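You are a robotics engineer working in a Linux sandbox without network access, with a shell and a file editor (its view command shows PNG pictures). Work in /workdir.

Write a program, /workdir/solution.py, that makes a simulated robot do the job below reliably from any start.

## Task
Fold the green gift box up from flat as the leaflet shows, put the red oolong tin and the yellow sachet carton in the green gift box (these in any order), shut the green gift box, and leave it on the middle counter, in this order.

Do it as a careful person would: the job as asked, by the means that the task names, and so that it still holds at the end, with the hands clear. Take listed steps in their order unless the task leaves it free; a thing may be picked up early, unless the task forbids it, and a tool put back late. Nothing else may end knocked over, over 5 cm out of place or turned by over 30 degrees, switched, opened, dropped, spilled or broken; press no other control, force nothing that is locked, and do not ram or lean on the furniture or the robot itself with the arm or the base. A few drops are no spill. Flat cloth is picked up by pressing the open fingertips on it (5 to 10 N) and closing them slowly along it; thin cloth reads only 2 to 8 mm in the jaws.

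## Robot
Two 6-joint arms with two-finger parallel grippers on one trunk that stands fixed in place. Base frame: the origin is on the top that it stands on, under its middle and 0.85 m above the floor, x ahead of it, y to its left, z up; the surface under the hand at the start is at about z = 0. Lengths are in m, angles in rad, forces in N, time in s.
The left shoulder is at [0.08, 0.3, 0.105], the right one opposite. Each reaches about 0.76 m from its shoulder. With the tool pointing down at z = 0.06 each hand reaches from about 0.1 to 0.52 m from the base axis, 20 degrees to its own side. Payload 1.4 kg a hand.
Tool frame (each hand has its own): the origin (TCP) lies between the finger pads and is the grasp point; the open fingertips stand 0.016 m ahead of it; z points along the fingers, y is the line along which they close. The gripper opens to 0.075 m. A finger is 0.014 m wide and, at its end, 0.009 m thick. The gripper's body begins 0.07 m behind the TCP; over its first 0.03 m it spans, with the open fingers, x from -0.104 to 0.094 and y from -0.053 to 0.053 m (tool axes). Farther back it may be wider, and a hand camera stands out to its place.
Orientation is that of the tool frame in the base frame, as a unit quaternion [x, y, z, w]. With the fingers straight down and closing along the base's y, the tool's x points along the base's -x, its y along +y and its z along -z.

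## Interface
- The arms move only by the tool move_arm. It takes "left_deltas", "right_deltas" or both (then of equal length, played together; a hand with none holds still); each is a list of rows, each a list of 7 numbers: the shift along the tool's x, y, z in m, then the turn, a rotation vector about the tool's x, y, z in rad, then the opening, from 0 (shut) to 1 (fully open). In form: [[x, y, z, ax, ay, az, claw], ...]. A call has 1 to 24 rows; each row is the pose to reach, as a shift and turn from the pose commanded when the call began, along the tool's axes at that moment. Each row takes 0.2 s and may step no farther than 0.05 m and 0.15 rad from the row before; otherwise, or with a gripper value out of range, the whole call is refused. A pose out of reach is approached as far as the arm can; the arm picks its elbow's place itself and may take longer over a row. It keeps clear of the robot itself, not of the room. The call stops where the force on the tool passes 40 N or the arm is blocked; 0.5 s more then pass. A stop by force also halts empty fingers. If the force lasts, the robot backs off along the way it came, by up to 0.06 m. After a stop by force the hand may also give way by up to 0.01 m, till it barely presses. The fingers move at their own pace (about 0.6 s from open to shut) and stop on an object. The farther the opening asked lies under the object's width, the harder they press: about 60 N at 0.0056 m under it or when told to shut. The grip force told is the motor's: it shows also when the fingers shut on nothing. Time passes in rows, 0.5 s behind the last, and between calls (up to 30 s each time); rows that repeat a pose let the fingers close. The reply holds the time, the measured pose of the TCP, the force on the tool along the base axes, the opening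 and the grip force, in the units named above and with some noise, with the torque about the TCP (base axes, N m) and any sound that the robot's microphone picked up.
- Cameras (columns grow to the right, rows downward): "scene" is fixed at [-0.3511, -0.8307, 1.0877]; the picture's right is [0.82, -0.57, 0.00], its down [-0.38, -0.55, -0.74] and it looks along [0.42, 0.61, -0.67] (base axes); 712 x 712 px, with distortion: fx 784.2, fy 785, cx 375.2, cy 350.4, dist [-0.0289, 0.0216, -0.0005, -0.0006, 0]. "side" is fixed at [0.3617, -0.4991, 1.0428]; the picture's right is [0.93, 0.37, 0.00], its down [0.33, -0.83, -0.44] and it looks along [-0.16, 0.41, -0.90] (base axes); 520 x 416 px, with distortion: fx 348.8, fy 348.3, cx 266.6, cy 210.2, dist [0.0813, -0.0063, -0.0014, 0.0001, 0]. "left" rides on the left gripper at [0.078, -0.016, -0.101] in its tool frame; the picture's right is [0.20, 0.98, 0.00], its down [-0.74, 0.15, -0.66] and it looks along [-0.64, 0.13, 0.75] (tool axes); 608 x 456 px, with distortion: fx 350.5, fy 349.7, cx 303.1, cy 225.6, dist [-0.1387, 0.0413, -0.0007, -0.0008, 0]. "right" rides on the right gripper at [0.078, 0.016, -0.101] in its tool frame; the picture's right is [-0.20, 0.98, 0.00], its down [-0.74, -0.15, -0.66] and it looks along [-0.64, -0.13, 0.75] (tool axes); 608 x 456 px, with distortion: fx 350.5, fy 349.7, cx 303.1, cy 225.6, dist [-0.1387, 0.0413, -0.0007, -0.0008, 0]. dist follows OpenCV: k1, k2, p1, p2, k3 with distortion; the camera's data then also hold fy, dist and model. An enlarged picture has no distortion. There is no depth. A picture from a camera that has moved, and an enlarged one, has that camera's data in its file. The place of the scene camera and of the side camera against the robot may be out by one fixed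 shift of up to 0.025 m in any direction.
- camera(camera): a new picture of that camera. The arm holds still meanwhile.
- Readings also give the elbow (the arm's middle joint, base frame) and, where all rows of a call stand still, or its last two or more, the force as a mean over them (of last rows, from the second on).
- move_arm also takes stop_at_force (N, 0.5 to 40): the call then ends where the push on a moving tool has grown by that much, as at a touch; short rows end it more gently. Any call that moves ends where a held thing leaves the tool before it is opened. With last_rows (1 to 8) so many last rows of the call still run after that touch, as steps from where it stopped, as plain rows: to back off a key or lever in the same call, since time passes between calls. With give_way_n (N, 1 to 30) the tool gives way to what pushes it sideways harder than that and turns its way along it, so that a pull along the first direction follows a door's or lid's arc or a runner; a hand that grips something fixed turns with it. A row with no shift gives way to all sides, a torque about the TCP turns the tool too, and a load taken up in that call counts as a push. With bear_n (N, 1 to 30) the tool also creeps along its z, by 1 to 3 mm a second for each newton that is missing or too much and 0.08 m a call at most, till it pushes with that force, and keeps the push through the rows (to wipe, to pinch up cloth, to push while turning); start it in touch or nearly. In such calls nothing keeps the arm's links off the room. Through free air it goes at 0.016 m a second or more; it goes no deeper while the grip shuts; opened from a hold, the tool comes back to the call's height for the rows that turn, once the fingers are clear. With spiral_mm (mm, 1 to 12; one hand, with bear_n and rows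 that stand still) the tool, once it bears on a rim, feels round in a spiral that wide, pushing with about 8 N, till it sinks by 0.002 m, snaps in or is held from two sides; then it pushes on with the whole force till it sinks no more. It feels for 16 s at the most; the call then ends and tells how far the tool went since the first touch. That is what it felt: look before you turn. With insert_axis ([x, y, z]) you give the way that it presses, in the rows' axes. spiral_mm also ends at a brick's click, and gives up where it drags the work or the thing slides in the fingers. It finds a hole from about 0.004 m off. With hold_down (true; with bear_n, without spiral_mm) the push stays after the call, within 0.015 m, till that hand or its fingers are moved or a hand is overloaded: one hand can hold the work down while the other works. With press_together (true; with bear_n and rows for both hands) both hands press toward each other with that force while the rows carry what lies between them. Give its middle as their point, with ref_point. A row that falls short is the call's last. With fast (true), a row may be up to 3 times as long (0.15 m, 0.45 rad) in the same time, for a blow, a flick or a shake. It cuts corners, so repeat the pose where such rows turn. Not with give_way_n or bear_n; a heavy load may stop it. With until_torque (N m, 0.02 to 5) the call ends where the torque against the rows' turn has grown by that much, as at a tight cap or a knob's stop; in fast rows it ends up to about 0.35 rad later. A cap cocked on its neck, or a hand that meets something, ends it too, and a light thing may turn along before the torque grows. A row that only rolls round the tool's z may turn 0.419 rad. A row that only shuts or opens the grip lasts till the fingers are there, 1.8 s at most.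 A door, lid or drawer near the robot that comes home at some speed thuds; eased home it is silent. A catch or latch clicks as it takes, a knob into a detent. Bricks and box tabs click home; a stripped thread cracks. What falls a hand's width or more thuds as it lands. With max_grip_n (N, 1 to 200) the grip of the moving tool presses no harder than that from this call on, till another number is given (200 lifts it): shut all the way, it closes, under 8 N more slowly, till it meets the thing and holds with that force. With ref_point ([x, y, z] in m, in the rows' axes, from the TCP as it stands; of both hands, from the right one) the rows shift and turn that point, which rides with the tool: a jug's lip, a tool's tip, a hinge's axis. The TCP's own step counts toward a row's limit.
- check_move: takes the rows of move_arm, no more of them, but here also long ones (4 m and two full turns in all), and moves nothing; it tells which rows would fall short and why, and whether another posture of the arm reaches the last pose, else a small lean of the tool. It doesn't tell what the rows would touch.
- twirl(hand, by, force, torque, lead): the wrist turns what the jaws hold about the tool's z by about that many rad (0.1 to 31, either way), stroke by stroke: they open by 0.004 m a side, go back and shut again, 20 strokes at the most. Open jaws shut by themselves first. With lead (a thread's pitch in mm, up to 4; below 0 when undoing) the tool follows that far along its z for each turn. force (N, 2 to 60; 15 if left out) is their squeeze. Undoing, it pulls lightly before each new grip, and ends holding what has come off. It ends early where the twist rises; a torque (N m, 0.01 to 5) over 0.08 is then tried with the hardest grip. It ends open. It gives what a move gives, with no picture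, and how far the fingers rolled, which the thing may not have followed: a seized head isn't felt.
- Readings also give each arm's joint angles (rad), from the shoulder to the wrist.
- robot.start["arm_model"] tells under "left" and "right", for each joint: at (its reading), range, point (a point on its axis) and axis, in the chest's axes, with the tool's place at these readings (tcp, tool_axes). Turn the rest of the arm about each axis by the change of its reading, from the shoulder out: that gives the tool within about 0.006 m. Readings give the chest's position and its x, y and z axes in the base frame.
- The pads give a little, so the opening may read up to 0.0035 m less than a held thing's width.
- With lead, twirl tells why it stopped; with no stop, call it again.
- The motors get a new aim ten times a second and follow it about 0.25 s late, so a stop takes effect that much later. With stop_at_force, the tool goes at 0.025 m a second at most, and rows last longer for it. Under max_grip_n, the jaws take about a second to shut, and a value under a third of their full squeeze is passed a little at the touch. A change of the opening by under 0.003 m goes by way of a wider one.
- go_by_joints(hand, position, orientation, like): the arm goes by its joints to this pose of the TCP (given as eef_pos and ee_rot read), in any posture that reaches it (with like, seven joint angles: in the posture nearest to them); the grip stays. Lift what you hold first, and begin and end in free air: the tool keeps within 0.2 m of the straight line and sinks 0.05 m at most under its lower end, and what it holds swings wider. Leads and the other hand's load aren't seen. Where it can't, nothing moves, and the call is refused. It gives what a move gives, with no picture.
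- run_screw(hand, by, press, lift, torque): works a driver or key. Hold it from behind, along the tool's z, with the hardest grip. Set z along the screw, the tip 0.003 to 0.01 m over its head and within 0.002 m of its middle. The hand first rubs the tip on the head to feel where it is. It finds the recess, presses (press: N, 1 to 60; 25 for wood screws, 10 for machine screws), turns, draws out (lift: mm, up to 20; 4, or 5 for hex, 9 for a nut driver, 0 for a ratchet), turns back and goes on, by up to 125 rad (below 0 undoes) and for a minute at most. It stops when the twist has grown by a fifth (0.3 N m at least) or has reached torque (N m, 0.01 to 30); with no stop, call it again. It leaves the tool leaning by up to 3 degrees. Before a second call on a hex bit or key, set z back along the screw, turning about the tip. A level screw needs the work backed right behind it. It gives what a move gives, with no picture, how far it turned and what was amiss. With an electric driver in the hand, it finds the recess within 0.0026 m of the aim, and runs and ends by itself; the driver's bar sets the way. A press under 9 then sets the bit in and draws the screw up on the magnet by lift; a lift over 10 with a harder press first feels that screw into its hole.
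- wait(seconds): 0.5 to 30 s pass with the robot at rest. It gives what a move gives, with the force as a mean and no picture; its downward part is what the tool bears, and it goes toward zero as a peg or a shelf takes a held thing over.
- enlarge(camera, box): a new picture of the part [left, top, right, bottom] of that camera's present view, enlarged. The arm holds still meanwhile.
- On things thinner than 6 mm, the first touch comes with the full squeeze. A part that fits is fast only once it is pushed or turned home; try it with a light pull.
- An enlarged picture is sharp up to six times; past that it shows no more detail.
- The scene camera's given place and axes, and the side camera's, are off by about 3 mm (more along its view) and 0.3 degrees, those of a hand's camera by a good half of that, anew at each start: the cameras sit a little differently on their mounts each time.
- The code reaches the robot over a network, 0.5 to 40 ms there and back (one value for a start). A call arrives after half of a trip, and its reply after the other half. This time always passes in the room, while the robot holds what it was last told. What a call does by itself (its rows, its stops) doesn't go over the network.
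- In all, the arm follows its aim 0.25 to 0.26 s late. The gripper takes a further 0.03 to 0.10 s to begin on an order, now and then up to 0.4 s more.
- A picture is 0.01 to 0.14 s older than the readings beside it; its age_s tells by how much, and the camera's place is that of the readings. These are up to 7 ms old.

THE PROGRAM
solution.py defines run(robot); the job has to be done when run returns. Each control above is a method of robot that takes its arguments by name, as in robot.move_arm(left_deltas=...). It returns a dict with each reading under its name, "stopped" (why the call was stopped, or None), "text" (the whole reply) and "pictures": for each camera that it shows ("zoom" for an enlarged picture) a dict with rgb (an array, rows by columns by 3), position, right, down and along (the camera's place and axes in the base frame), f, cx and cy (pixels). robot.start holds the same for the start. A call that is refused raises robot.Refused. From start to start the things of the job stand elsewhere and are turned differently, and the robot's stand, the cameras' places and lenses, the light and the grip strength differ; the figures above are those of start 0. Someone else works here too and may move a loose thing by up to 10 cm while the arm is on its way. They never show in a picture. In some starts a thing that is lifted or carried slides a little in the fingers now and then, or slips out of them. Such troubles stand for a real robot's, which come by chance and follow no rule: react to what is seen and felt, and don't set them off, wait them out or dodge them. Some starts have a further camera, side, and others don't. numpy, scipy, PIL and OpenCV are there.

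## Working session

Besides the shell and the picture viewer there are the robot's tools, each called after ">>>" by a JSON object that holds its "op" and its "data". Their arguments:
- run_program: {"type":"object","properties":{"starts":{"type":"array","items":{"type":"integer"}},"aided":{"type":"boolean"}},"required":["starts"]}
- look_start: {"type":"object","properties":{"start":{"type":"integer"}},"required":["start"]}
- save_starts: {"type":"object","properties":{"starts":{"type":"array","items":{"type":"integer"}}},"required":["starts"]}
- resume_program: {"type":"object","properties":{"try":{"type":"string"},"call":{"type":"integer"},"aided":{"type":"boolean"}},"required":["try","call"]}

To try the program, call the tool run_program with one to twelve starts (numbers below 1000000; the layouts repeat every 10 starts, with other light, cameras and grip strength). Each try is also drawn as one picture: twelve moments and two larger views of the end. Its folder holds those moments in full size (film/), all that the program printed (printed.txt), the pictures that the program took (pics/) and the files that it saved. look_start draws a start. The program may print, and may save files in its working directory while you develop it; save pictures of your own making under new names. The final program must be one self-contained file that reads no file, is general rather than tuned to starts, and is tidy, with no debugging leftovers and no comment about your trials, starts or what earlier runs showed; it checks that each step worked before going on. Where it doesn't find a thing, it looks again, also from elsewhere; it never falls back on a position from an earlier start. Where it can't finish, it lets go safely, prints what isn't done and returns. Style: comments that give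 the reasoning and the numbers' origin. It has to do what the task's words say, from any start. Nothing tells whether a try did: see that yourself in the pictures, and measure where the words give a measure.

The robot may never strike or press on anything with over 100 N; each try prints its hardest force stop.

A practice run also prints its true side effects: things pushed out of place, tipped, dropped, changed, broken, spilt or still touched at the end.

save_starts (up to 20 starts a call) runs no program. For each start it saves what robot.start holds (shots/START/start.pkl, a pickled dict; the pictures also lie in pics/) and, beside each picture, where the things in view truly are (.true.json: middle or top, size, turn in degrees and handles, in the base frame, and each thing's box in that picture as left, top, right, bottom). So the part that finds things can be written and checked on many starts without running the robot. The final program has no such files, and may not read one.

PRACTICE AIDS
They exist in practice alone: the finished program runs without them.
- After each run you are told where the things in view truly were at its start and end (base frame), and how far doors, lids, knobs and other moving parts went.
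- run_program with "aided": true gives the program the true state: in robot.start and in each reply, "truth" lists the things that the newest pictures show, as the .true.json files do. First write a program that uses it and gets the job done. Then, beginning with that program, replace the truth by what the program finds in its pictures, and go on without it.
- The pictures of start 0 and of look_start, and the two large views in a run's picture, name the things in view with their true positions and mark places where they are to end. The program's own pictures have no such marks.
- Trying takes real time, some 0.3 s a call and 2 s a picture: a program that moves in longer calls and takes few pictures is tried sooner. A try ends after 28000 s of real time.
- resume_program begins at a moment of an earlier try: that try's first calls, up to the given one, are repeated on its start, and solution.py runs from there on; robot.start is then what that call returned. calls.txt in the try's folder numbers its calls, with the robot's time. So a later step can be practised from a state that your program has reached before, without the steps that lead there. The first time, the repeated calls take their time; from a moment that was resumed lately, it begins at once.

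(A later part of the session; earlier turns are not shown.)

```bash
cd /workdir; ls dev runs; wc -l dev/*.py
```

```text
dev:
all.py
b.sh
box.py
cal.pkl
cal.py
cal2.py
cal3.py
cal4.py
clr.py
dry.py
e1.py
e2.py
e3.py
e4.py
e5.py
e6.py
e7.py
fit0.py
kin.py
lag.py
last.sh
lib0.py
lib1.py
lib2.py
mont.py
prim.py
t.py
viz.py

runs:
002_start6
003_start1
004_start1
005_start1
006_start1
007_start1
008_start1
009_start1
010_start1
011_start1
012_start1
013_start3
013_start4
014_start3
015_start3
016_start3
017_start3
018_start3
018_start5
018_start9
   12 dev/all.py
  132 dev/box.py
   28 dev/cal.py
   38 dev/cal2.py
   18 dev/cal3.py
   26 dev/cal4.py
   29 dev/clr.py
   35 dev/dry.py
   22 dev/e1.py
   24 dev/e2.py
   20 dev/e3.py
   27 dev/e4.py
   21 dev/e5.py
   17 dev/e6.py
   14 dev/e7.py
   53 dev/fit0.py
   26 dev/kin.py
   20 dev/lag.py
  109 dev/lib0.py
  112 dev/lib1.py
   54 dev/lib2.py
   17 dev/mont.py
   43 dev/prim.py
   13 dev/t.py
   28 dev/viz.py
  938 total
```

```bash
cd /workdir; cat dev/box.py
```

```text
import cv2
import numpy as np
from scipy.spatial.transform import Rotation as Rot
CARD = 3.0
def _both(half): return half + [(u, -v) for u, v in half[::-1]]
def _panels():
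    notch = [(-112.5 + 11 * np.cos(a), 11 * np.sin(a)) for a in np.radians([15, 45, 70, 90])]
    P = {'floor': (None, None, _both([(-51.4, 83.3), (51.4, 83.3)])),
         'front': ('floor', (-51.4, 0), _both(notch + [(-112.5, 80), (-51.4, 80)])),
         'back': ('floor', (51.4, 0), _both([(51.4, 80), (112.5, 80)])),
         'lid': ('back', (112.5, 0), _both([(112.5, 72.3), (212.1, 72.3)])),
         'tuck': ('lid', (212.1, 0), _both([(212.1, 67), (246, 67), (253.7, 65.5), (260.1, 61.1), (264.5, 54.7), (266, 47)]))}
    ear = [(54.5, 80), (54.5, 123), (58.5, 127.3), (93.5, 127.3), (108, 103), (109.7, 80)]
    wing = [(114, 72.3), (118, 87), (127, 100), (140, 112), (155.5, 122.5), (185.5, 122.5), (204, 72.3)]
    for s, k in ((1, 'L'), (-1, 'R')):
        m = lambda pts, t=1: [(t * u, s * v) for u, v in pts]
        P['fear' + k] = ('front', (0, s * 80), m(ear, -1))
        P['bear' + k] = ('back', (0, s * 80), m(ear))
        P['wing' + k] = ('lid', (0, s * 72.3), m(wing))
        P['outer' + k] = ('floor', (0, s * 83.3), m([(-52, 83.3), (-52, 144.3), (52, 144.3), (52, 83.3)]))
        P['top' + k] = ('outer' + k, (0, s * 144.3), m([(-48.5, 144.3), (-48.5, 151), (48.5, 151), (48.5, 144.3)]))
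        P['inner' + k] = ('top' + k, (0, s * 151), m([(-48.2, 151), (-45, 209.5), (-10, 209.5), (-8, 212.5), (8, 212.5), (10, 209.5), (45, 209.5), (48.2, 151)]))
    return P
PANELS = _panels(); NAMES = list(PANELS); HINGES = NAMES[1:]
def pose(p=(0, 0, 0), R=np.eye(3)):
    T = np.eye(4); T[:3, :3] = R; T[:3, 3] = p; return T
def rot(v): return cv2.Rodrigues(np.asarray(v, float))[0]
def apply(T, P): return np.asarray(P, float) @ T[:3, :3].T + T[:3, 3]
def inv(T): return pose(-T[:3, :3].T @ T[:3, 3], T[:3, :3].T)
def flat_pose(x, y, yaw): return pose((x, y, 0), rot([0, 0, np.radians(yaw)]))
def hinge(n):
    c = np.array([*PANELS[n][1], CARD / 2]); out = np.sign([c[0], c[1], 0])
    return c, np.cross(out, [0, 0, 1.]), out
HINGE = {n: hinge(n) for n in HINGES}
def fold(B, ang):
    T = {'floor': B}
    for n in HINGES:
        c, a, _ = HINGE[n]; R = rot(a * np.radians(ang.get(n, 0)))
        T[n] = T[PANELS[n][0]] @ pose(c - R @ c, R)
    return T
RES = 4
def _raster():
    im = np.full((460 * RES, 400 * RES), 255, np.uint8)
    for i, n in enumerate(NAMES):
        cv2.fillPoly(im, [np.round(((np.array(PANELS[n][2]) + [120, 230]) * RES - .5) * 16).astype(np.int32)], i, shift=4)
    return im
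RASTER = _raster()
def label(u, v):
    return RASTER[np.clip((v + 230) * RES, 0, 460 * RES - 1).astype(int), np.clip((u + 120) * RES, 0, 400 * RES - 1).astype(int)]
def cast(T, eye, D):
    "first face along each ray: distance, panel (-1 none), and whether it is a printed face (else a cut edge)"
    t = np.full(len(D), np.inf); who = np.full(len(D), -1); face = np.zeros(len(D), bool)
    for i, n in enumerate(NAMES):
        R = T[n][:3, :3]; e = (eye - T[n][:3, 3]) @ R; d = D @ R
        dz = np.where(abs(d[:, 2]) < 1e-9, 1e-9, d[:, 2])
        for z, out in ((CARD, 1), (0, -1)):
            s = (z - e[2]) / dz
            hit = (s > 0) & (s < t) & (label(e[0] + s * d[:, 0], e[1] + s * d[:, 1]) == i)
            t[hit] = s[hit]; who[hit] = i; face[hit] = (e[2] - z) * out > 0
    return t, who, face
def _rims(step=3.):
    out = []
    for i, n in enumerate(NAMES):
        poly = np.array(PANELS[n][2], float)
        for a, b in zip(poly, np.roll(poly, -1, 0)):
            L = np.linalg.norm(b - a)
            if L < 6: continue
            t = (b - a) / L; k = max(1, int((L - 3) / step))
            for s in 1.5 + (np.arange(k) + .5) * (L - 3) / k:
                p = a + t * s; m = np.array([-t[1], t[0]])
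                if label(*(p + m * .8)) == i: m = -m
                if label(*(p + m * .8)) == 255: out.append((i, *p, *m))
    return np.array(out)
RIMS = _rims()
class Cam:
    def __init__(s, c):
        s.rgb = c['rgb']; s.T = pose(np.array(c['position']) * 1e3, Rot.from_matrix(np.c_[c['right'], c['down'], c['along']]).as_matrix())
        s.f = np.array([c['f'], c.get('fy', c['f'])]); s.c = np.array([c['cx'], c['cy']]); s.k = np.array(c.get('dist', [0] * 5), float)
        s.size = np.array(s.rgb.shape[1::-1])
    def pix(s, P, T=None):
        Q = apply(inv(s.T if T is None else T), P); z = np.maximum(Q[..., 2], 1e-6)
        x, y = np.clip(Q[..., 0] / z, -1.6, 1.6), np.clip(Q[..., 1] / z, -1.6, 1.6)
        k1, k2, p1, p2, k3 = s.k; r = x * x + y * y; g = 1 + r * (k1 + r * (k2 + r * k3))
        return np.stack([x * g + 2 * p1 * x * y + p2 * (r + 2 * x * x), y * g + p1 * (r + 2 * y * y) + 2 * p2 * x * y], -1) * s.f + s.c
    def rays(s, uv, T=None):
        q = cv2.undistortPoints(((np.asarray(uv, float) - s.c) / s.f).reshape(-1, 1, 2), np.eye(3), s.k)[:, 0]
        D = np.c_[q, np.ones(len(q))] @ (s.T if T is None else T)[:3, :3].T
        return D / np.linalg.norm(D, axis=1)[:, None]
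def edges(cam, C, T):
    "visible rim points where a printed face borders on something that is not green"
    eye = C[:3, 3]; idx = RIMS[:, 0].astype(int); M = np.array([T[n] for n in NAMES])[idx]
    ez = np.einsum('ij,ij->i', eye - M[:, :3, 3], M[:, :3, 2])
    L = np.c_[RIMS[:, 1:3], np.where(ez > CARD / 2, CARD, 0)]; N = np.c_[RIMS[:, 3:], np.zeros(len(L))]
    P = np.einsum('ijk,ik->ij', M[:, :3, :3], L) + M[:, :3, 3]; N = np.einsum('ijk,ik->ij', M[:, :3, :3], N)
    uv = cam.pix(P, C); t = cam.pix(P + np.cross(N, M[:, :3, 2]), C) - uv
    n = np.c_[-t[:, 1], t[:, 0]] / (np.linalg.norm(t, axis=1)[:, None] + 1e-9)
    n *= np.sign(np.sum(n * (cam.pix(P + N, C) - uv), 1))[:, None]
    ok = (uv > 5).all(1) & (uv < cam.size - 6).all(1) & (np.linalg.norm(t, axis=1) > .1)
    idx, L, P, uv, n = idx[ok], L[ok], P[ok], uv[ok], n[ok]
    if not len(idx): return idx, L, uv, n
    _, who, face = cast(T, eye, cam.rays(uv - 2.5 * n, C)); ok = (who == idx) & face
    _, who, face = cast(T, eye, cam.rays(uv + 2 * n, C)); ok &= ~face
    return idx[ok], L[ok], uv[ok], n[ok]
def greenness(rgb):
    f = rgb.astype(np.float32) + 4
    return np.log(f[..., 1]) - .5 * np.log(f[..., 0] * f[..., 2]), f[..., 1] - .5 * (f[..., 0] + f[..., 2])
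def seek(g, ch, uv, n, k):
    s = np.arange(-k - 4, k + 4.1, .5); Q = (uv[:, None] + s[None, :, None] * n[:, None]).astype(np.float32)
    G, C = (cv2.remap(im, Q[..., 0], Q[..., 1], 1, borderMode=cv2.BORDER_REPLICATE) for im in (g, ch))
    e = (C[:, 6:-10] - C[:, 10:-6]) * (G[:, 3:-13] - G[:, 13:-3] > .5) * (1 - .4 * abs(s[8:-8]) / k)
    i = np.argmax(e, 1); r = np.arange(len(i))[:, None]; j = i[:, None] + np.arange(3, 13)
    w = np.maximum(C[r, j] - C[r, j + 1], 0) ** 2 + 1e-9
    return np.sum(w * (s[j] + .25), 1) / w.sum(1), e[r[:, 0], i] > 0
def fitcam(cam, B, ang, piv, ks=(30, 18, 10, 6, 4, 4)):
    "true camera pose against a known box"
    from scipy.optimize import least_squares
    T = fold(B, ang); g, ch = greenness(cam.rgb); g = np.clip(g / .25, 0, 1); x = np.zeros(6)
    def C(x): R = rot(x[3:]); return pose(piv - R @ piv + x[:3], R) @ cam.T
    for k in ks:
        idx, L, uv, n = edges(cam, C(x), T)
        if len(idx) < 10: return cam.T, x, 9, 0, uv
        d, ok = seek(g, ch, uv, n, k)
        M = np.array([T[m] for m in NAMES])[idx[ok]]; P = np.einsum('ijk,ik->ij', M[:, :3, :3], L[ok]) + M[:, :3, 3]
        tg = (uv + d[:, None] * n)[ok]; n = n[ok]
        r = least_squares(lambda x: np.r_[np.sum((cam.pix(P, C(x)) - tg) * n, 1), x[:3] / 10, x[3:] / .1], x, loss='cauchy', f_scale=max(.7, k / 6), x_scale=[1] * 3 + [.005] * 3); x = r.x
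    return C(x), x, np.median(abs(r.fun)), int(ok.sum()), uv
TRUE = {'front wall': 'front', 'back wall': 'back', 'lid': 'lid', 'tuck flap': 'tuck'}
for _s, _k in (('left', 'L'), ('right', 'R')):
    TRUE.update({_s + ' ' + a: b + _k for a, b in (('front ear', 'fear'), ('back ear', 'bear'), ('lid wing', 'wing'), ('outer wall', 'outer'), ('wall top', 'top'), ('inner wall', 'inner'))})
def from_truth(things):
    th = {t['name']: t for t in things}; b = th['green gift box']
    return flat_pose(b['centre'][0] * 1e3, b['centre'][1] * 1e3, b['yaw'] + 90), {v: th['green gift box ' + k]['now'] for k, v in TRUE.items() if 'green gift box ' + k in th}
```

```bash
cd /workdir; cat dev/lib1.py dev/lib2.py dev/b.sh dev/last.sh
```

```text
import json, pickle, time, glob
np.set_printoptions(precision=1, suppress=True, linewidth=200)
SIDES = ('left', 'right')
X, Y, Z = np.eye(3)
def unit(v): return np.asarray(v, float) / np.linalg.norm(v)
def turn(axis, deg): return rot(unit(axis) * np.radians(deg))
def rv(R): return Rot.from_matrix(R).as_rotvec()
def tool(z, x):
    z = unit(z); x = unit(x - z * np.dot(x, z)); return np.c_[x, np.cross(z, x), z]
def lean(d, t): return unit(d) * np.sin(np.radians(t)) - Z * np.cos(np.radians(t))
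def at(p, R, tip=(0, 0, 16)): return pose(np.asarray(p, float) - R @ tip, R)
def about(c, axis, deg): R = turn(axis, deg); return pose(c - R @ c, R)
def mix(A, B, f): return pose(A[:3, 3] + f * (B[:3, 3] - A[:3, 3]), A[:3, :3] @ rot(f * rv(A[:3, :3].T @ B[:3, :3])))
def reading(r, h): return pose(np.array(r[h + '_eef_pos']) * 1e3, Rot.from_quat(r[h + '_ee_rot']).as_matrix())
FOOT = {'left': np.array([60., 300, 105]), 'right': np.array([60., -300, 105])}
L1, L2, BEND, L4, L5, OFF = 264., 252.3, .2403, 74., 166.4, 43.9
LO = np.array([-2.58, -1.5359, .0349, -1.5359, -1.5359, -2.0595]); HI = np.array([2.58, 2.0595, 3.0543, 1.5359, 1.5359, 2.0595])
def rz(a): c, s = np.cos(a), np.sin(a); return np.array([[c, -s, 0], [s, c, 0], [0, 0, 1]])
def ry(a): c, s = np.cos(a), np.sin(a); return np.array([[c, 0, s], [0, 1, 0], [-s, 0, c]])
def rx(a): c, s = np.cos(a), np.sin(a); return np.array([[1, 0, 0], [0, c, -s], [0, s, c]])
def canon(h, j):
    m = -1 if h == 'left' else 1
    return np.array([m * j[0], j[1], j[3], j[4], m * (j[5] - np.pi / 2), m * j[6]])
def fk(h, q, full=False):
    A = rz(q[0]); S = FOOT[h] + A @ [20, 0, 0]
    E = S + A @ ry(q[1]) @ [0, 0, L1]
    W = E + A @ ry(q[1] + q[2] - BEND) @ [0, 0, L2]
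    B = A @ ry(q[1] + q[2] + q[3]); P5 = W + B @ [0, 0, L4]
    R = B @ rx(q[4]) @ rz(q[5]); p = P5 + R @ [OFF, 0, L5]
    return (pose(p, R), S, E, W, P5, A, B) if full else pose(p, R)
def ik(h, T):
    p, R = T[:3, 3], T[:3, :3]
    P5 = p - R @ [OFF, 0, L5] - FOOT[h]
    q1 = np.arctan2(P5[1], P5[0]); M = rz(-q1) @ R
    q5 = -np.arcsin(M[1, 2]); pitch = np.arctan2(M[0, 2], M[2, 2]) % (2 * np.pi)
    q6 = np.arctan2(M[1, 0], M[1, 1])
    r = np.hypot(P5[0], P5[1]) - 20 - L4 * np.sin(pitch); z = P5[2] - L4 * np.cos(pitch)
    c = (r * r + z * z - L1 * L1 - L2 * L2) / (2 * L1 * L2)
    e = np.arccos(np.clip(c, -1, 1)); q2 = np.arctan2(r, z) - np.arctan2(L2 * np.sin(e), L1 + L2 * np.cos(e))
    q = np.array([q1, q2, e + BEND, pitch - q2 - e - BEND, q5, q6])
    return q, min(np.min(q - LO), np.min(HI - q), (.97 - c) * 4)
class Dev:
    def __init__(s, robot):
        s.s0 = robot.start; s.r = robot; s.log = []; s.n = 0; s.last = robot.start; s.truth = {}; s.keep = {}
        s.cmd = {h: reading(robot.start, h) for h in SIDES}; s.claw = {h: 1. for h in SIDES}
        s.note(robot.start, 'start')
    def note(s, r, what, **kw):
        if 'left_eef_pos' in r: s.last = r
        for t in r.get('truth', []) or []: s.truth[t['name']] = t
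        e = {k: v for k, v in r.items() if k != 'pictures'}
        e.update(what=what, n=s.n, kw=kw, state=pickle.dumps((s.cmd, s.claw, s.keep)), pics=list(r.get('pictures', {})))
        s.log.append(e)
    def save(s): pickle.dump(s.log, open('log.pkl', 'wb'))
    def call(s, name, **kw):
        if s.log: s.log[-1]['state'] = s.state0 if hasattr(s, 'state0') else pickle.dumps((s.cmd, s.claw, s.keep))
        s.__dict__.pop('state0', None)
        s.n += 1; r = getattr(s.r, name)(**kw); s.note(r, name, **kw)
        for l in r['text'].split('\n'):
            if any(w in l for w in ('sound', 'click', 'heard', 'thud', 'short', 'clear')): print('NOTE', s.n, l[:250])
        return r
    def read(s, h): return reading(s.last, h)
    def width(s, h): return s.last[h + '_gripper_width'] * 1e3
    def show(s, h, tag=''):
        C, M = s.cmd[h], s.read(h)
        print(s.n, tag, h[0], 't%.0f' % s.last['time_s'], 'at', M[:3, 3], 'lag', M[:3, 3] - C[:3, 3], np.degrees(rv(M[:3, :3] @ C[:3, :3].T)), 'F', np.round(s.last[h + '_wrist_force']), 'w%.1f' % s.width(h), 'g%.0f' % s.last[h + '_finger_force'], (s.last['stopped'] or '')[:80])
    def joints(s, h, T):
        s.state0 = pickle.dumps((s.cmd, s.claw, s.keep)); s.cmd[h] = T.copy()
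        return s.call('go_by_joints', hand=h, position=(T[:3, 3] / 1e3).tolist(), orientation=Rot.from_matrix(T[:3, :3]).as_quat().tolist())
    def go(s, step=40, rad=.14, hold=0, **kw):
        ways = {h: kw.pop(h) for h in SIDES if h in kw}; rows = {h: [] for h in ways}
        cur = {h: (s.cmd[h], s.claw[h]) for h in ways}
        for i in range(len(next(iter(ways.values())))):
            nxt = {}
            for h in ways:
                w = ways[h][i]; w = w if isinstance(w, tuple) else (w, None)
                nxt[h] = tuple(c if x is None else x for c, x in zip(cur[h], w))
            k = max(1, *[int(np.ceil(max(np.linalg.norm(nxt[h][0][:3, 3] - cur[h][0][:3, 3]) / step, np.linalg.norm(rv(cur[h][0][:3, :3].T @ nxt[h][0][:3, :3])) / rad) - 1e-9)) for h in ways])
            for j in range(1, k + 1):
                for h in ways: rows[h].append((mix(cur[h][0], nxt[h][0], j / k), cur[h][1] + j / k * (nxt[h][1] - cur[h][1])))
            cur = nxt
        for h in ways: rows[h] += [rows[h][-1]] * hold
        for a in range(0, len(next(iter(rows.values()))), 24):
            args = {}; s.state0 = pickle.dumps((s.cmd, s.claw, s.keep))
            for h in ways:
                part = rows[h][a:a + 24]; I = inv(s.cmd[h])
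                args[h + '_deltas'] = [[*map(float, (I @ T)[:3, 3] / 1e3), *map(float, rv((I @ T)[:3, :3])), float(np.clip(c, 0, 1))] for T, c in part]
                s.cmd[h], s.claw[h] = part[-1]
            r = s.call('move_arm', **args, **kw)
            for h in ways:
                if h + ' hand out of reach' in r['text']: s.cmd[h] = s.read(h)
            if r['stopped']:
                print('STOP', s.n, r['stopped'][:130])
                for h in (SIDES if '40 N' in r['stopped'] else ways): s.cmd[h] = s.read(h)
                break
        return r
    def look(s, h): return Cam(s.call('camera', camera=h)['pictures'][h])
    def zoom(s, p, size=200, cam='scene'):
        c = Cam(s.s0['pictures'][cam]); x, y = c.pix(np.array(p, float)); k = c.f[0] * size / np.linalg.norm(p - c.T[:3, 3]) / 2; W, H = c.size
        return s.call('enlarge', camera=cam, box=[int(max(0, x - k)), int(max(0, y - k * H / W)), int(min(W, x + k)), int(min(H, y + k * H / W))])
    def box(s): return from_truth(s.truth.values())
    def angles(s):
        B, a = s.box(); b = s.truth['green gift box']
        return '%s %.0f t%s | ' % (np.array(b['centre']) * 1e3, b['yaw'] + 90, b['tilt']) + ' '.join('%s=%.1f' % (n, v) for n, v in sorted(a.items()) if abs(v) > .5)
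def resume(robot, name, n):
    f = glob.glob('/workdir/runs/%s*' % name)[0]; log = pickle.load(open(f + '/log.pkl', 'rb'))
    d = Dev.__new__(Dev); d.r = robot; d.n = n; d.log = [x for x in log if x['n'] <= n]; d.truth = {}
    d.cmd, d.claw, d.keep = pickle.loads(d.log[-1]['state'])
    for x in d.log:
        if 'left_eef_pos' in x: d.last = x
        for t in x.get('truth', []) or []: d.truth[t['name']] = t
    d.s0 = pickle.load(open('/workdir/shots/%s/start.pkl' % f.split('start')[-1].split('_')[0], 'rb'))
    return d
SLACK = np.radians([.35, .2, .35, 1.35, .52, .48])
def gravq(h, q):
    T, S, E, W, P5, A, B = fk(h, q, True); ax = [Z, A[:, 1], A[:, 1], A[:, 1], B[:, 0], T[:3, 2]]; pt = [FOOT[h], S, E, W, P5, P5]
    ms = [(1.2, (S + E) / 2, 2), (1., (E + W) / 2, 3), (.5, (W + P5) / 2, 4), (.4, P5, 5), (.8, P5 + T[:3, 2] * 70, 6)]
    return np.array([sum(9.81 * m * ((p - pt[j])[0] * ax[j][1] - (p - pt[j])[1] * ax[j][0]) for m, p, k in ms if j < k) / 1e3 for j in range(6)])
def off(h, y, q): return np.radians(y[:6] + np.r_[0, y[9:13], 0] * gravq(h, q))
def true(d, h, M=None):
    q = ik(h, d.read(h) if M is None else M)[0]; return fk(h, q + off(h, d.keep['cal'][h], q))
def move(d, step=35, rad=.08, hold=0, ff=True, **kw):
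    ways = {h: kw.pop(h) for h in SIDES if h in kw}; rows = {h: [] for h in ways}; K = d.keep
    for h in ways: K.setdefault('aim', {}).setdefault(h, true(d, h)); K.setdefault('dir', {}).setdefault(h, np.zeros(6))
    cur = {h: (K['aim'][h], d.claw[h]) for h in ways}
    for i in range(len(next(iter(ways.values())))):
        nxt = {}
        for h in ways:
            w = ways[h][i]; w = w if isinstance(w, tuple) else (w, None)
            nxt[h] = tuple(c if x is None else x for c, x in zip(cur[h], w))
        k = max(1, *[int(np.ceil(max(np.linalg.norm(nxt[h][0][:3, 3] - cur[h][0][:3, 3]) / step, np.linalg.norm(rv(cur[h][0][:3, :3].T @ nxt[h][0][:3, :3])) / rad) - 1e-9)) for h in ways])
        for j in range(1, k + 1):
            for h in ways: rows[h].append((mix(cur[h][0], nxt[h][0], j / k), cur[h][1] + j / k * (nxt[h][1] - cur[h][1])))
        cur = nxt
    out = {}
    for h in ways:
        qr = ik(h, d.read(h))[0]; e = K['dir'][h]; out[h] = []; low = 9
        for T, c in rows[h]:
            q, m = ik(h, T); q = q - off(h, K['cal'][h], q); low = min(low, m, (HI - q).min(), (q - LO).min())
            go = abs(q - qr) > .0015
            e = np.where(go, np.sign(q - qr), e * .5); qr = np.where(go, q, qr)
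            out[h].append((fk(h, q + e * SLACK * ff), c))
        if low < .03: print('!! reach', h, round(low, 2))
        K['dir'][h] = e; K['aim'][h] = cur[h][0]
    r = d.go(step=49, rad=.148, hold=hold, **out, **kw)
    if r['stopped']:
        for h in SIDES: K['aim'][h] = true(d, h)
    return r
def lifted(h, T, z):
    for k in range(12):
        for zz in (z,):
            U = pose([0, 0, max(0, zz - T[2, 3])]) @ T; rad = unit((U[:3, 3] - FOOT[h]) * [1, 1, 0])
            U[:3, :3] = turn(np.cross(rad, Z), 4 * k) @ U[:3, :3]
            if ik(h, U)[1] > .12: return U
    return U
def travel(d, h, T, claw=None, up=100):
    "up, over by joints, down"
    A = d.keep.get('aim', {}).get(h, true(d, h)); a, b = lifted(h, A, up), lifted(h, T, up); qa, qb = ik(h, a)[0], ik(h, b)[0]
    n = int(np.ceil(max(np.linalg.norm(a[:3, 3] - b[:3, 3]) / 33, np.linalg.norm(rv(a[:3, :3].T @ b[:3, :3])) / .075))) + 1; mid = []
    for f in np.linspace(0, 1, n)[1:]:
        M = fk(h, qa + f * (qb - qa)); M[2, 3] = a[2, 3] + f * (b[2, 3] - a[2, 3]); mid.append((M, claw))
    return move(d, **{h: [a] + mid + [(T, claw)]})
def st(d, h, tag=''):
    T, A = true(d, h), d.keep['aim'][h]
    print(d.n, tag, h[0], 'tip', apply(T, [0, 0, 16]), 'err', apply(T, [0, 0, 16]) - apply(A, [0, 0, 16]), np.degrees(rv(T[:3, :3] @ A[:3, :3].T)), 'F', np.round(d.last[h + '_wrist_force']), 'w%.1f' % d.width(h), 'g%.0f' % d.last[h + '_finger_force'])
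def up(z): return pose([0, 0, z])
def home(d, h): travel(d, h, pose([300, 290 if h == 'left' else -290, 130], np.diag([-1., 1, -1])), up=130)
#!/bin/bash
cd /workdir/dev; cat box.py lib1.py lib2.py "$@" > ../solution.py; python3 -m py_compile ../solution.py
#!/bin/bash
# usage: last.sh [mont args]  -> montage of the last run's pictures
rm -f /tmp/m.png; cd /workdir; d=$(ls -d runs/* | tail -1); date +%H:%M; python3 dev/mont.py gamma=0.6 "$@" $(ls $d/pics/*.png | grep -v /000_)
```

```bash
cd /workdir; cat dev/clr.py dev/cal4.py dev/e7.py dev/prim.py dev/all.py dev/mont.py dev/viz.py
```

```text
from all import *
def _grip():
    F=[]
    for b in np.arange(0,80,5.):
        x0=-np.interp(b,[0,8,50,75],[7,7,50,100]); t=np.interp(b,[0,27,72],[8,8,22])
        for x in np.linspace(x0,7,max(2,int((7-x0)/8)+2)):
            for y in (0,t): F.append((x,y,16-b))
    Bd=[(x,y,16-b) for x in np.linspace(-102,8,12) for y in np.linspace(-45,45,10) for b in (86,105)]
    Bd+=[(78+x,y,-101+z) for x in(-14,0,14) for y in(-30,-15,0,15,30) for z in(-14,0,14)]+[(x,y,-115) for x in range(0,70,10) for y in(-15,15)]
    Bd+=[(-44+30*np.cos(a),30*np.sin(a),16-b) for a in np.arange(0,6.28,.5) for b in range(110,240,12)]
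    return np.array(F),np.array(Bd,float)
FING,BODY=_grip()
def points(T,w):
    F=np.r_[FING+[0,w/2,0],(FING+[0,w/2,0])*[1,-1,1]]; return apply(T,np.r_[F,BODY]),np.r_[16-F[:,2],16-BODY[:,2]]
DT=[cv2.distanceTransform(np.pad((RASTER[::2,::2]!=i).astype(np.uint8),200,constant_values=1),cv2.DIST_L2,5)/2 for i in range(len(NAMES))]
def pdist(P,T,n):
    Q=apply(inv(T[n]),P); D=DT[NAMES.index(n)]
    d=D[np.clip((Q[:,1]+330)*2,0,D.shape[0]-1).astype(int),np.clip((Q[:,0]+220)*2,0,D.shape[1]-1).astype(int)]
    return np.hypot(d,np.maximum(abs(Q[:,2]-1.5)-1.5,0))
def arm_points(h,T):
    q,m=ik(h,T); _,S,E,W,P5,_,_=fk(h,q,True); f=np.linspace(0,1,8)[:,None]
    return np.r_[S+f*(E-S),E+f*(W-E),W+f*(P5-W)],q,m
def report(h,T,w,B,ang,skip=(),leaf=400):
    P,b=points(T,w); TT=fold(B,ang); A,q,m=arm_points(h,T); o={}
    for n in NAMES:
        d=pdist(P,TT,n); o[n]=min((d[b>30] if n in skip else d).min(),pdist(A,TT,n).min()-35)
    o['table']=P[b>30,2].min(); r=np.hypot(P[:,0],P[:,1]); o['post']=min((r-np.where(P[:,2]<70,45,22)).min(),np.hypot(A[:,0],A[:,1]).min()-57)
    o['leaf']=((leaf+P[:,2]*.45-P[:,0])*.91).min()
    return 'q%s m%.2f '%(np.degrees(q).round().astype(int),m)+' '.join('%s:%.0f'%x for x in sorted(o.items(),key=lambda x:x[1])[:4] if x[1]<30)
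exec(open('cal2.py').read().split('blocks=')[0])
# linear model: error twist = J(q) . params
def feats(h,q):
    T,S,E,W,P5,A,B=fk(h,q,True); ax=[Z,A[:,1],A[:,1],A[:,1],B[:,0],T[:3,2]]; pt=[FOOT[h],S,E,W,P5,P5]; p=T[:3,3]; g=gravq(h,q)
    J=np.array([np.r_[np.cross(a,p-c),a] for a,c in zip(ax,pt)]).T*np.pi/180
    tr=lambda R:np.r_[R,np.zeros((3,3))]; ro=lambda R,c:np.array([np.r_[np.cross(a,p-c),a] for a in R.T]).T*np.pi/180
    return dict(q=J,mount=tr(T[:3,:3]),base=tr(np.eye(3)),sag=(J*g)[:,1:5],brot=ro(np.eye(3),FOOT[h])[:,:2],mrot=ro(T[:3,:3],apply(T,[78,0,-101]))[:,:2],
      link=np.array([np.r_[unit(v),0,0,0] for v in (A[:,0],E-S,W-E,P5-W)]).T,play=(J*np.tanh(g/.1))[:,3:5],trot=ro(np.eye(3),p))
arms=[]
for D,rows in out.items():
    for h in SIDES:
        good=[r for r in rows if r['m']<.4 and r['n']>50 and r['h']==h]
        for r in good:
            r['T'],r['W']=info(r); r['qq']=ik(h,r['M'])[0]; r['F']=feats(h,r['qq']); r['e']=np.r_[r['T'][:3,3]-r['M'][:3,3],rv(r['T'][:3,:3]@r['M'][:3,:3].T)]
        arms.append((D[-1]+h[0],good))
print(np.array([ (fk(r['h'],r['q'])[:3,3]-r['M'][:3,3]) for n,g in arms for r in g[:2]]))
SG=dict(q=3,mount=2,base=10,sag=1,brot=2,mrot=.2,link=3,play=1,trot=3)
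for keys in (['q','mount','base'],['q','mount','base','sag'],['q','mount','base','sag','brot'],['q','mount','base','sag','link'],['q','mount','base','sag','trot'],['q','mount','base','sag','play','mrot'],['trot','mount','base','sag']):
    print(keys)
    for name,good in arms:
        A=np.array([np.hstack([r['F'][k] for k in keys]) for r in good]); W=np.array([r['W'] for r in good]); e=np.array([r['e'] for r in good])
        sg=np.concatenate([[SG[k]]*good[0]['F'][k].shape[1] for k in keys]); w=np.ones(len(good))
        for it in range(4):
            x=np.linalg.lstsq(np.r_[np.vstack(W@A*w[:,None,None]),np.diag(1/sg)],np.r_[((W@e[...,None])[...,0]*w[:,None]).ravel(),0*sg],rcond=None)[0]
            o=A@x-e; c=np.sum((W@o[...,None])**2,(1,2)); w=1/np.sqrt(1+c/12)
        print(' ',name,'%.1f'%np.median(c),1.48*np.median(abs(o),0)*[1,1,1,57,57,57],*np.split(x.round(1),np.cumsum([good[0]['F'][k].shape[1] for k in keys])[:-1]))
def run(robot):
    d = resume(robot, '016', 13)
    try:
        B = d.box()[0]; U, V = B[:3, 0], B[:3, 1]
        h = 'right'; R = tool(lean(U, 2), -V); tip = [0, -8 * np.sign(R[:, 1] @ U), 16]
        travel(d, h, at(apply(B, [272, -25, 20]), R, tip), 0); st(d, h); B = seen(d, h)
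        P = lambda u, z: at(apply(B, [u, -25, z]), R, tip)
        move(d, step=4, right=[P(271, -1)]); st(d, h, 'down'); move(d, step=4, right=[P(266 - 20, -1)]); st(d, h, 'pre'); st(d, 'left')
        for th in (3, 6, 10, 15, 20, 30, 45, 60):
            c, s = np.cos(np.radians(th)), np.sin(np.radians(th))
            move(d, step=4, right=[P(212.1 + 54 * c - 20, 54 * s - 1)]); st(d, h, th); d.zoom(apply(B, [230, 0, 20]), 200); print(d.angles())
        st(d, 'left')
    finally:
        d.save()
REACH = {'front': 61.1, 'tuck': 53.9, 'innerL': 58.5, 'innerR': 58.5}
def span_path(P, n, along, cam, side=0, phi=50, gap=4.5, press=2.5):
    "P: pose of the parent; returns poses (hover, down, roll...)"
    c, a, out = HINGE[n]; L = REACH[n]; a, out = P[:3, :3] @ a, P[:3, :3] @ out; c = apply(P, c) + a * along
    x = a * np.sign(a @ cam); R = turn(a, -2.2) @ tool(lean(-x, side), x)
    low = np.array([7 * np.sign(side), 0, 16]); piv = c + out * (L + gap - 83) + Z * 1.5
    T0 = at(piv, R, low + [0, -45.5 * np.sign(R[:, 1] @ out), 0]); A = 83 - L - gap; way = []
    for f in np.linspace(0, phi, int(phi / 3) + 1):
        s = np.radians(f); D = A * np.cos(s) + np.sqrt(L * L - (A * np.sin(s)) ** 2)
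        way.append(up(-press) @ about(piv, a, f) @ pose(-out * (83 - D) / 2) @ T0)
    return T0, way
def seen(d, h):
    "box pose in this hand's calibrated frame (truth angles)"
    B, a = d.box(); cam = d.look(h); M = d.read(h); T = true(d, h)
    cam.T = T @ pose(d.keep['cal'][h][6:9]) @ inv(M) @ cam.T
    B, a = d.box(); C, x, m, n, uv = fitcam(cam, B, a, T[:3, 3], ks=(14, 8, 5, 4))
    print(d.n, 'seen', h[0], x[:3], np.degrees(x[3:]), '%.2f' % m, n)
    return cam.T @ inv(C) @ B if m < .5 and n > 30 else B
def slide(d, h, to, spot=(40, 0)):
    B = d.box()[0]; R = tool(-Z, [-.3, 1 if h == 'left' else -1, 0]); G = inv(B) @ at(apply(B, [*spot, 3]), R)
    travel(d, h, up(12) @ B @ G, 1); move(d, step=4, **{h: [up(-3) @ B @ G]}); st(d, h, 'press')
    move(d, step=10, rad=.03, **{h: [up(-3) @ to @ G]}); st(d, h, 'slid'); move(d, **{h: [up(40) @ to @ G]})
def span(d, h, n, along, cam, side=0, phi=50, grip=4, press=2.5, watch=None):
    B, a = d.box(); T0, way = span_path(fold(B, a)[PANELS[n][0]], n, along, cam, side)
    travel(d, h, up(15) @ T0, 1); B = seen(d, h)
    T0, way = span_path(fold(B, a)[PANELS[n][0]], n, along, cam, side, phi, press=press)
    move(d, step=4, **{h: [up(-press) @ T0]}); st(d, h, 'down')
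    move(d, max_grip_n=grip, **{h: [(way[0], 0)]}); st(d, h, 'shut'); d.look(h)
    for part in (way[1:4], way[4:10], way[10:]):
        if part: move(d, **{h: part}); st(d, h, 'roll'); d.look(h); print(d.angles())
    move(d, **{h: [(up(6) @ way[-1], 1)]}); move(d, **{h: [up(60) @ way[-1]]}); d.look(h); print(d.angles())
def hold(d, h, uv, R, claw=1, press=3, B=None):
    B = d.box()[0] if B is None else B
    T = at(apply(B, [*uv, 3]), R); low = min(apply(T, [x, y * (37.5 * claw + 8), 16])[2] for x in (-7, 7) for y in (-1, 1)); T = up(3 - low) @ T
    travel(d, h, up(12) @ T, claw); move(d, step=4, **{h: [up(-press) @ T]}); st(d, h, 'hold')
def slide2(d, h, to, spot=(40, 0), press=1):
    R = tool(-Z, [-.3, 1 if h == 'left' else -1, 0]); B = d.box()[0]; hold(d, h, spot, R, press=press); G = inv(B) @ d.keep['aim'][h]
    T0 = true(d, h); want = to @ inv(B) @ T0; move(d, step=10, rad=.03, **{h: [to @ G]})
    for i in range(3):
        st(d, h, 'slid'); T = true(d, h); e = apply(want, [0, 0, 16]) - apply(T, [0, 0, 16]); e[2] = 0; a = rv(want[:3, :3] @ T[:3, :3].T)[2]
        if np.linalg.norm(e) < 2 and abs(a) < .02: break
        A = d.keep['aim'][h]; move(d, step=5, rad=.03, **{h: [pose(e) @ about(A[:3, 3], Z, np.degrees(a)) @ A]})
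    A = true(d, h); move(d, **{h: [A, up(40) @ A]})
exec(open('/workdir/dev/box.py').read()); exec(open('/workdir/dev/lib1.py').read()); exec(open('/workdir/dev/lib2.py').read())
from viz import load
from PIL import Image
def shots(D):
    "(log entry, last readings, truth so far, Cam) for every picture of a run"
    D=glob.glob('/workdir/runs/%s*'%D)[0]; L=pickle.load(open(D+'/log.pkl','rb')); th={}; out=[]
    fs=sorted(f for f in glob.glob(D+'/pics/*.png') if '/000_' not in f); es=[]
    for e in L:
        if 'left_eef_pos' in e: last=e
        for t in e.get('truth',[]) or []: th[t['name']]=t
        if e['what'] in('camera','enlarge'): es.append((e,last,dict(th)))
    return [(*x,f) for x,f in zip(es[-len(fs):],fs)]
import sys,glob,os
from PIL import Image, ImageDraw
def mont(fs,out='/tmp/m.png',cols=3,w=600,gamma=1.0):
    ims=[Image.open(f).convert('RGB') for f in fs]
    ims=[i.resize((w,int(w*i.size[1]/i.size[0])),Image.LANCZOS) for i in ims]
    h=max(i.size[1] for i in ims)
    W=Image.new('RGB',(w*min(cols,len(ims)),h*((len(ims)+cols-1)//cols)))
    for j,(i,f) in enumerate(zip(ims,fs)):
        if gamma!=1: i=i.point(lambda v:255*(v/255)**gamma)
        ImageDraw.Draw(i).text((4,4),os.path.basename(f),fill=(255,255,0))
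        W.paste(i,((j%cols)*w,(j//cols)*h))
    W.save(out)
if __name__=='__main__':
    a=sys.argv[1:]; kw={}
    while '=' in a[0]:
        k,v=a.pop(0).split('='); kw[k]=v if k=='out' else float(v) if k=='gamma' else int(v)
    mont(a,**kw)
import json,cv2,numpy as np,pickle,glob
from PIL import Image
from scipy.spatial.transform import Rotation as Rot
def load(f):
    c=json.load(open(f.replace('.png','.json'))); c={k:np.array(v) if isinstance(v,list) else v for k,v in c.items()}
    c['rgb']=np.array(Image.open(f).convert('RGB')); return c
def proj(c,P):
    d=P-c['position']; z=d@c['along']; x=d@c['right']/z; y=d@c['down']/z
    if 'dist' in c:
        k1,k2,p1,p2,k3=c['dist']; r=x*x+y*y; g=1+k1*r+k2*r*r+k3*r**3
        x,y=x*g+2*p1*x*y+p2*(r+2*x*x),y*g+p1*(r+2*y*y)+2*p2*x*y
    return np.stack([c['cx']+c['f']*x,c['cy']+c.get('fy',c['f'])*y],-1)
def rect(c,o,a,b,ra,rb,s,grid=10,gamma=.6):
    A=np.arange(ra[0],ra[1],1/s); B=np.arange(rb[0],rb[1],1/s)
    P=o+(A[None,:,None]*a+B[:,None,None]*b)*1e-3
    uv=proj(c,P).astype(np.float32)
    im=cv2.remap(c['rgb'],uv[...,0],uv[...,1],cv2.INTER_LINEAR)
    im=(255*(im/255.)**gamma).astype(np.uint8)
    if grid:
        ov=im.copy()
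        for x in range(int(np.ceil(ra[0]/grid))*grid,ra[1],grid):
            cv2.line(ov,(int((x-ra[0])*s),0),(int((x-ra[0])*s),len(B)),(255,0,0) if x%(5*grid)==0 else (0,0,255),1)
        for y in range(int(np.ceil(rb[0]/grid))*grid,rb[1],grid):
            cv2.line(ov,(0,int((y-rb[0])*s)),(len(A),int((y-rb[0])*s)),(255,0,0) if y%(5*grid)==0 else (0,0,255),1)
        im=cv2.addWeighted(ov,.3,im,.7,0)
        for x in range(int(np.ceil(ra[0]/grid/5))*grid*5,ra[1],grid*5): cv2.putText(im,str(x),(int((x-ra[0])*s),12),0,.45,(255,255,0))
        for y in range(int(np.ceil(rb[0]/grid/5))*grid*5,rb[1],grid*5): cv2.putText(im,str(y),(0,int((y-rb[0])*s)),0,.45,(255,255,0))
    return im
```

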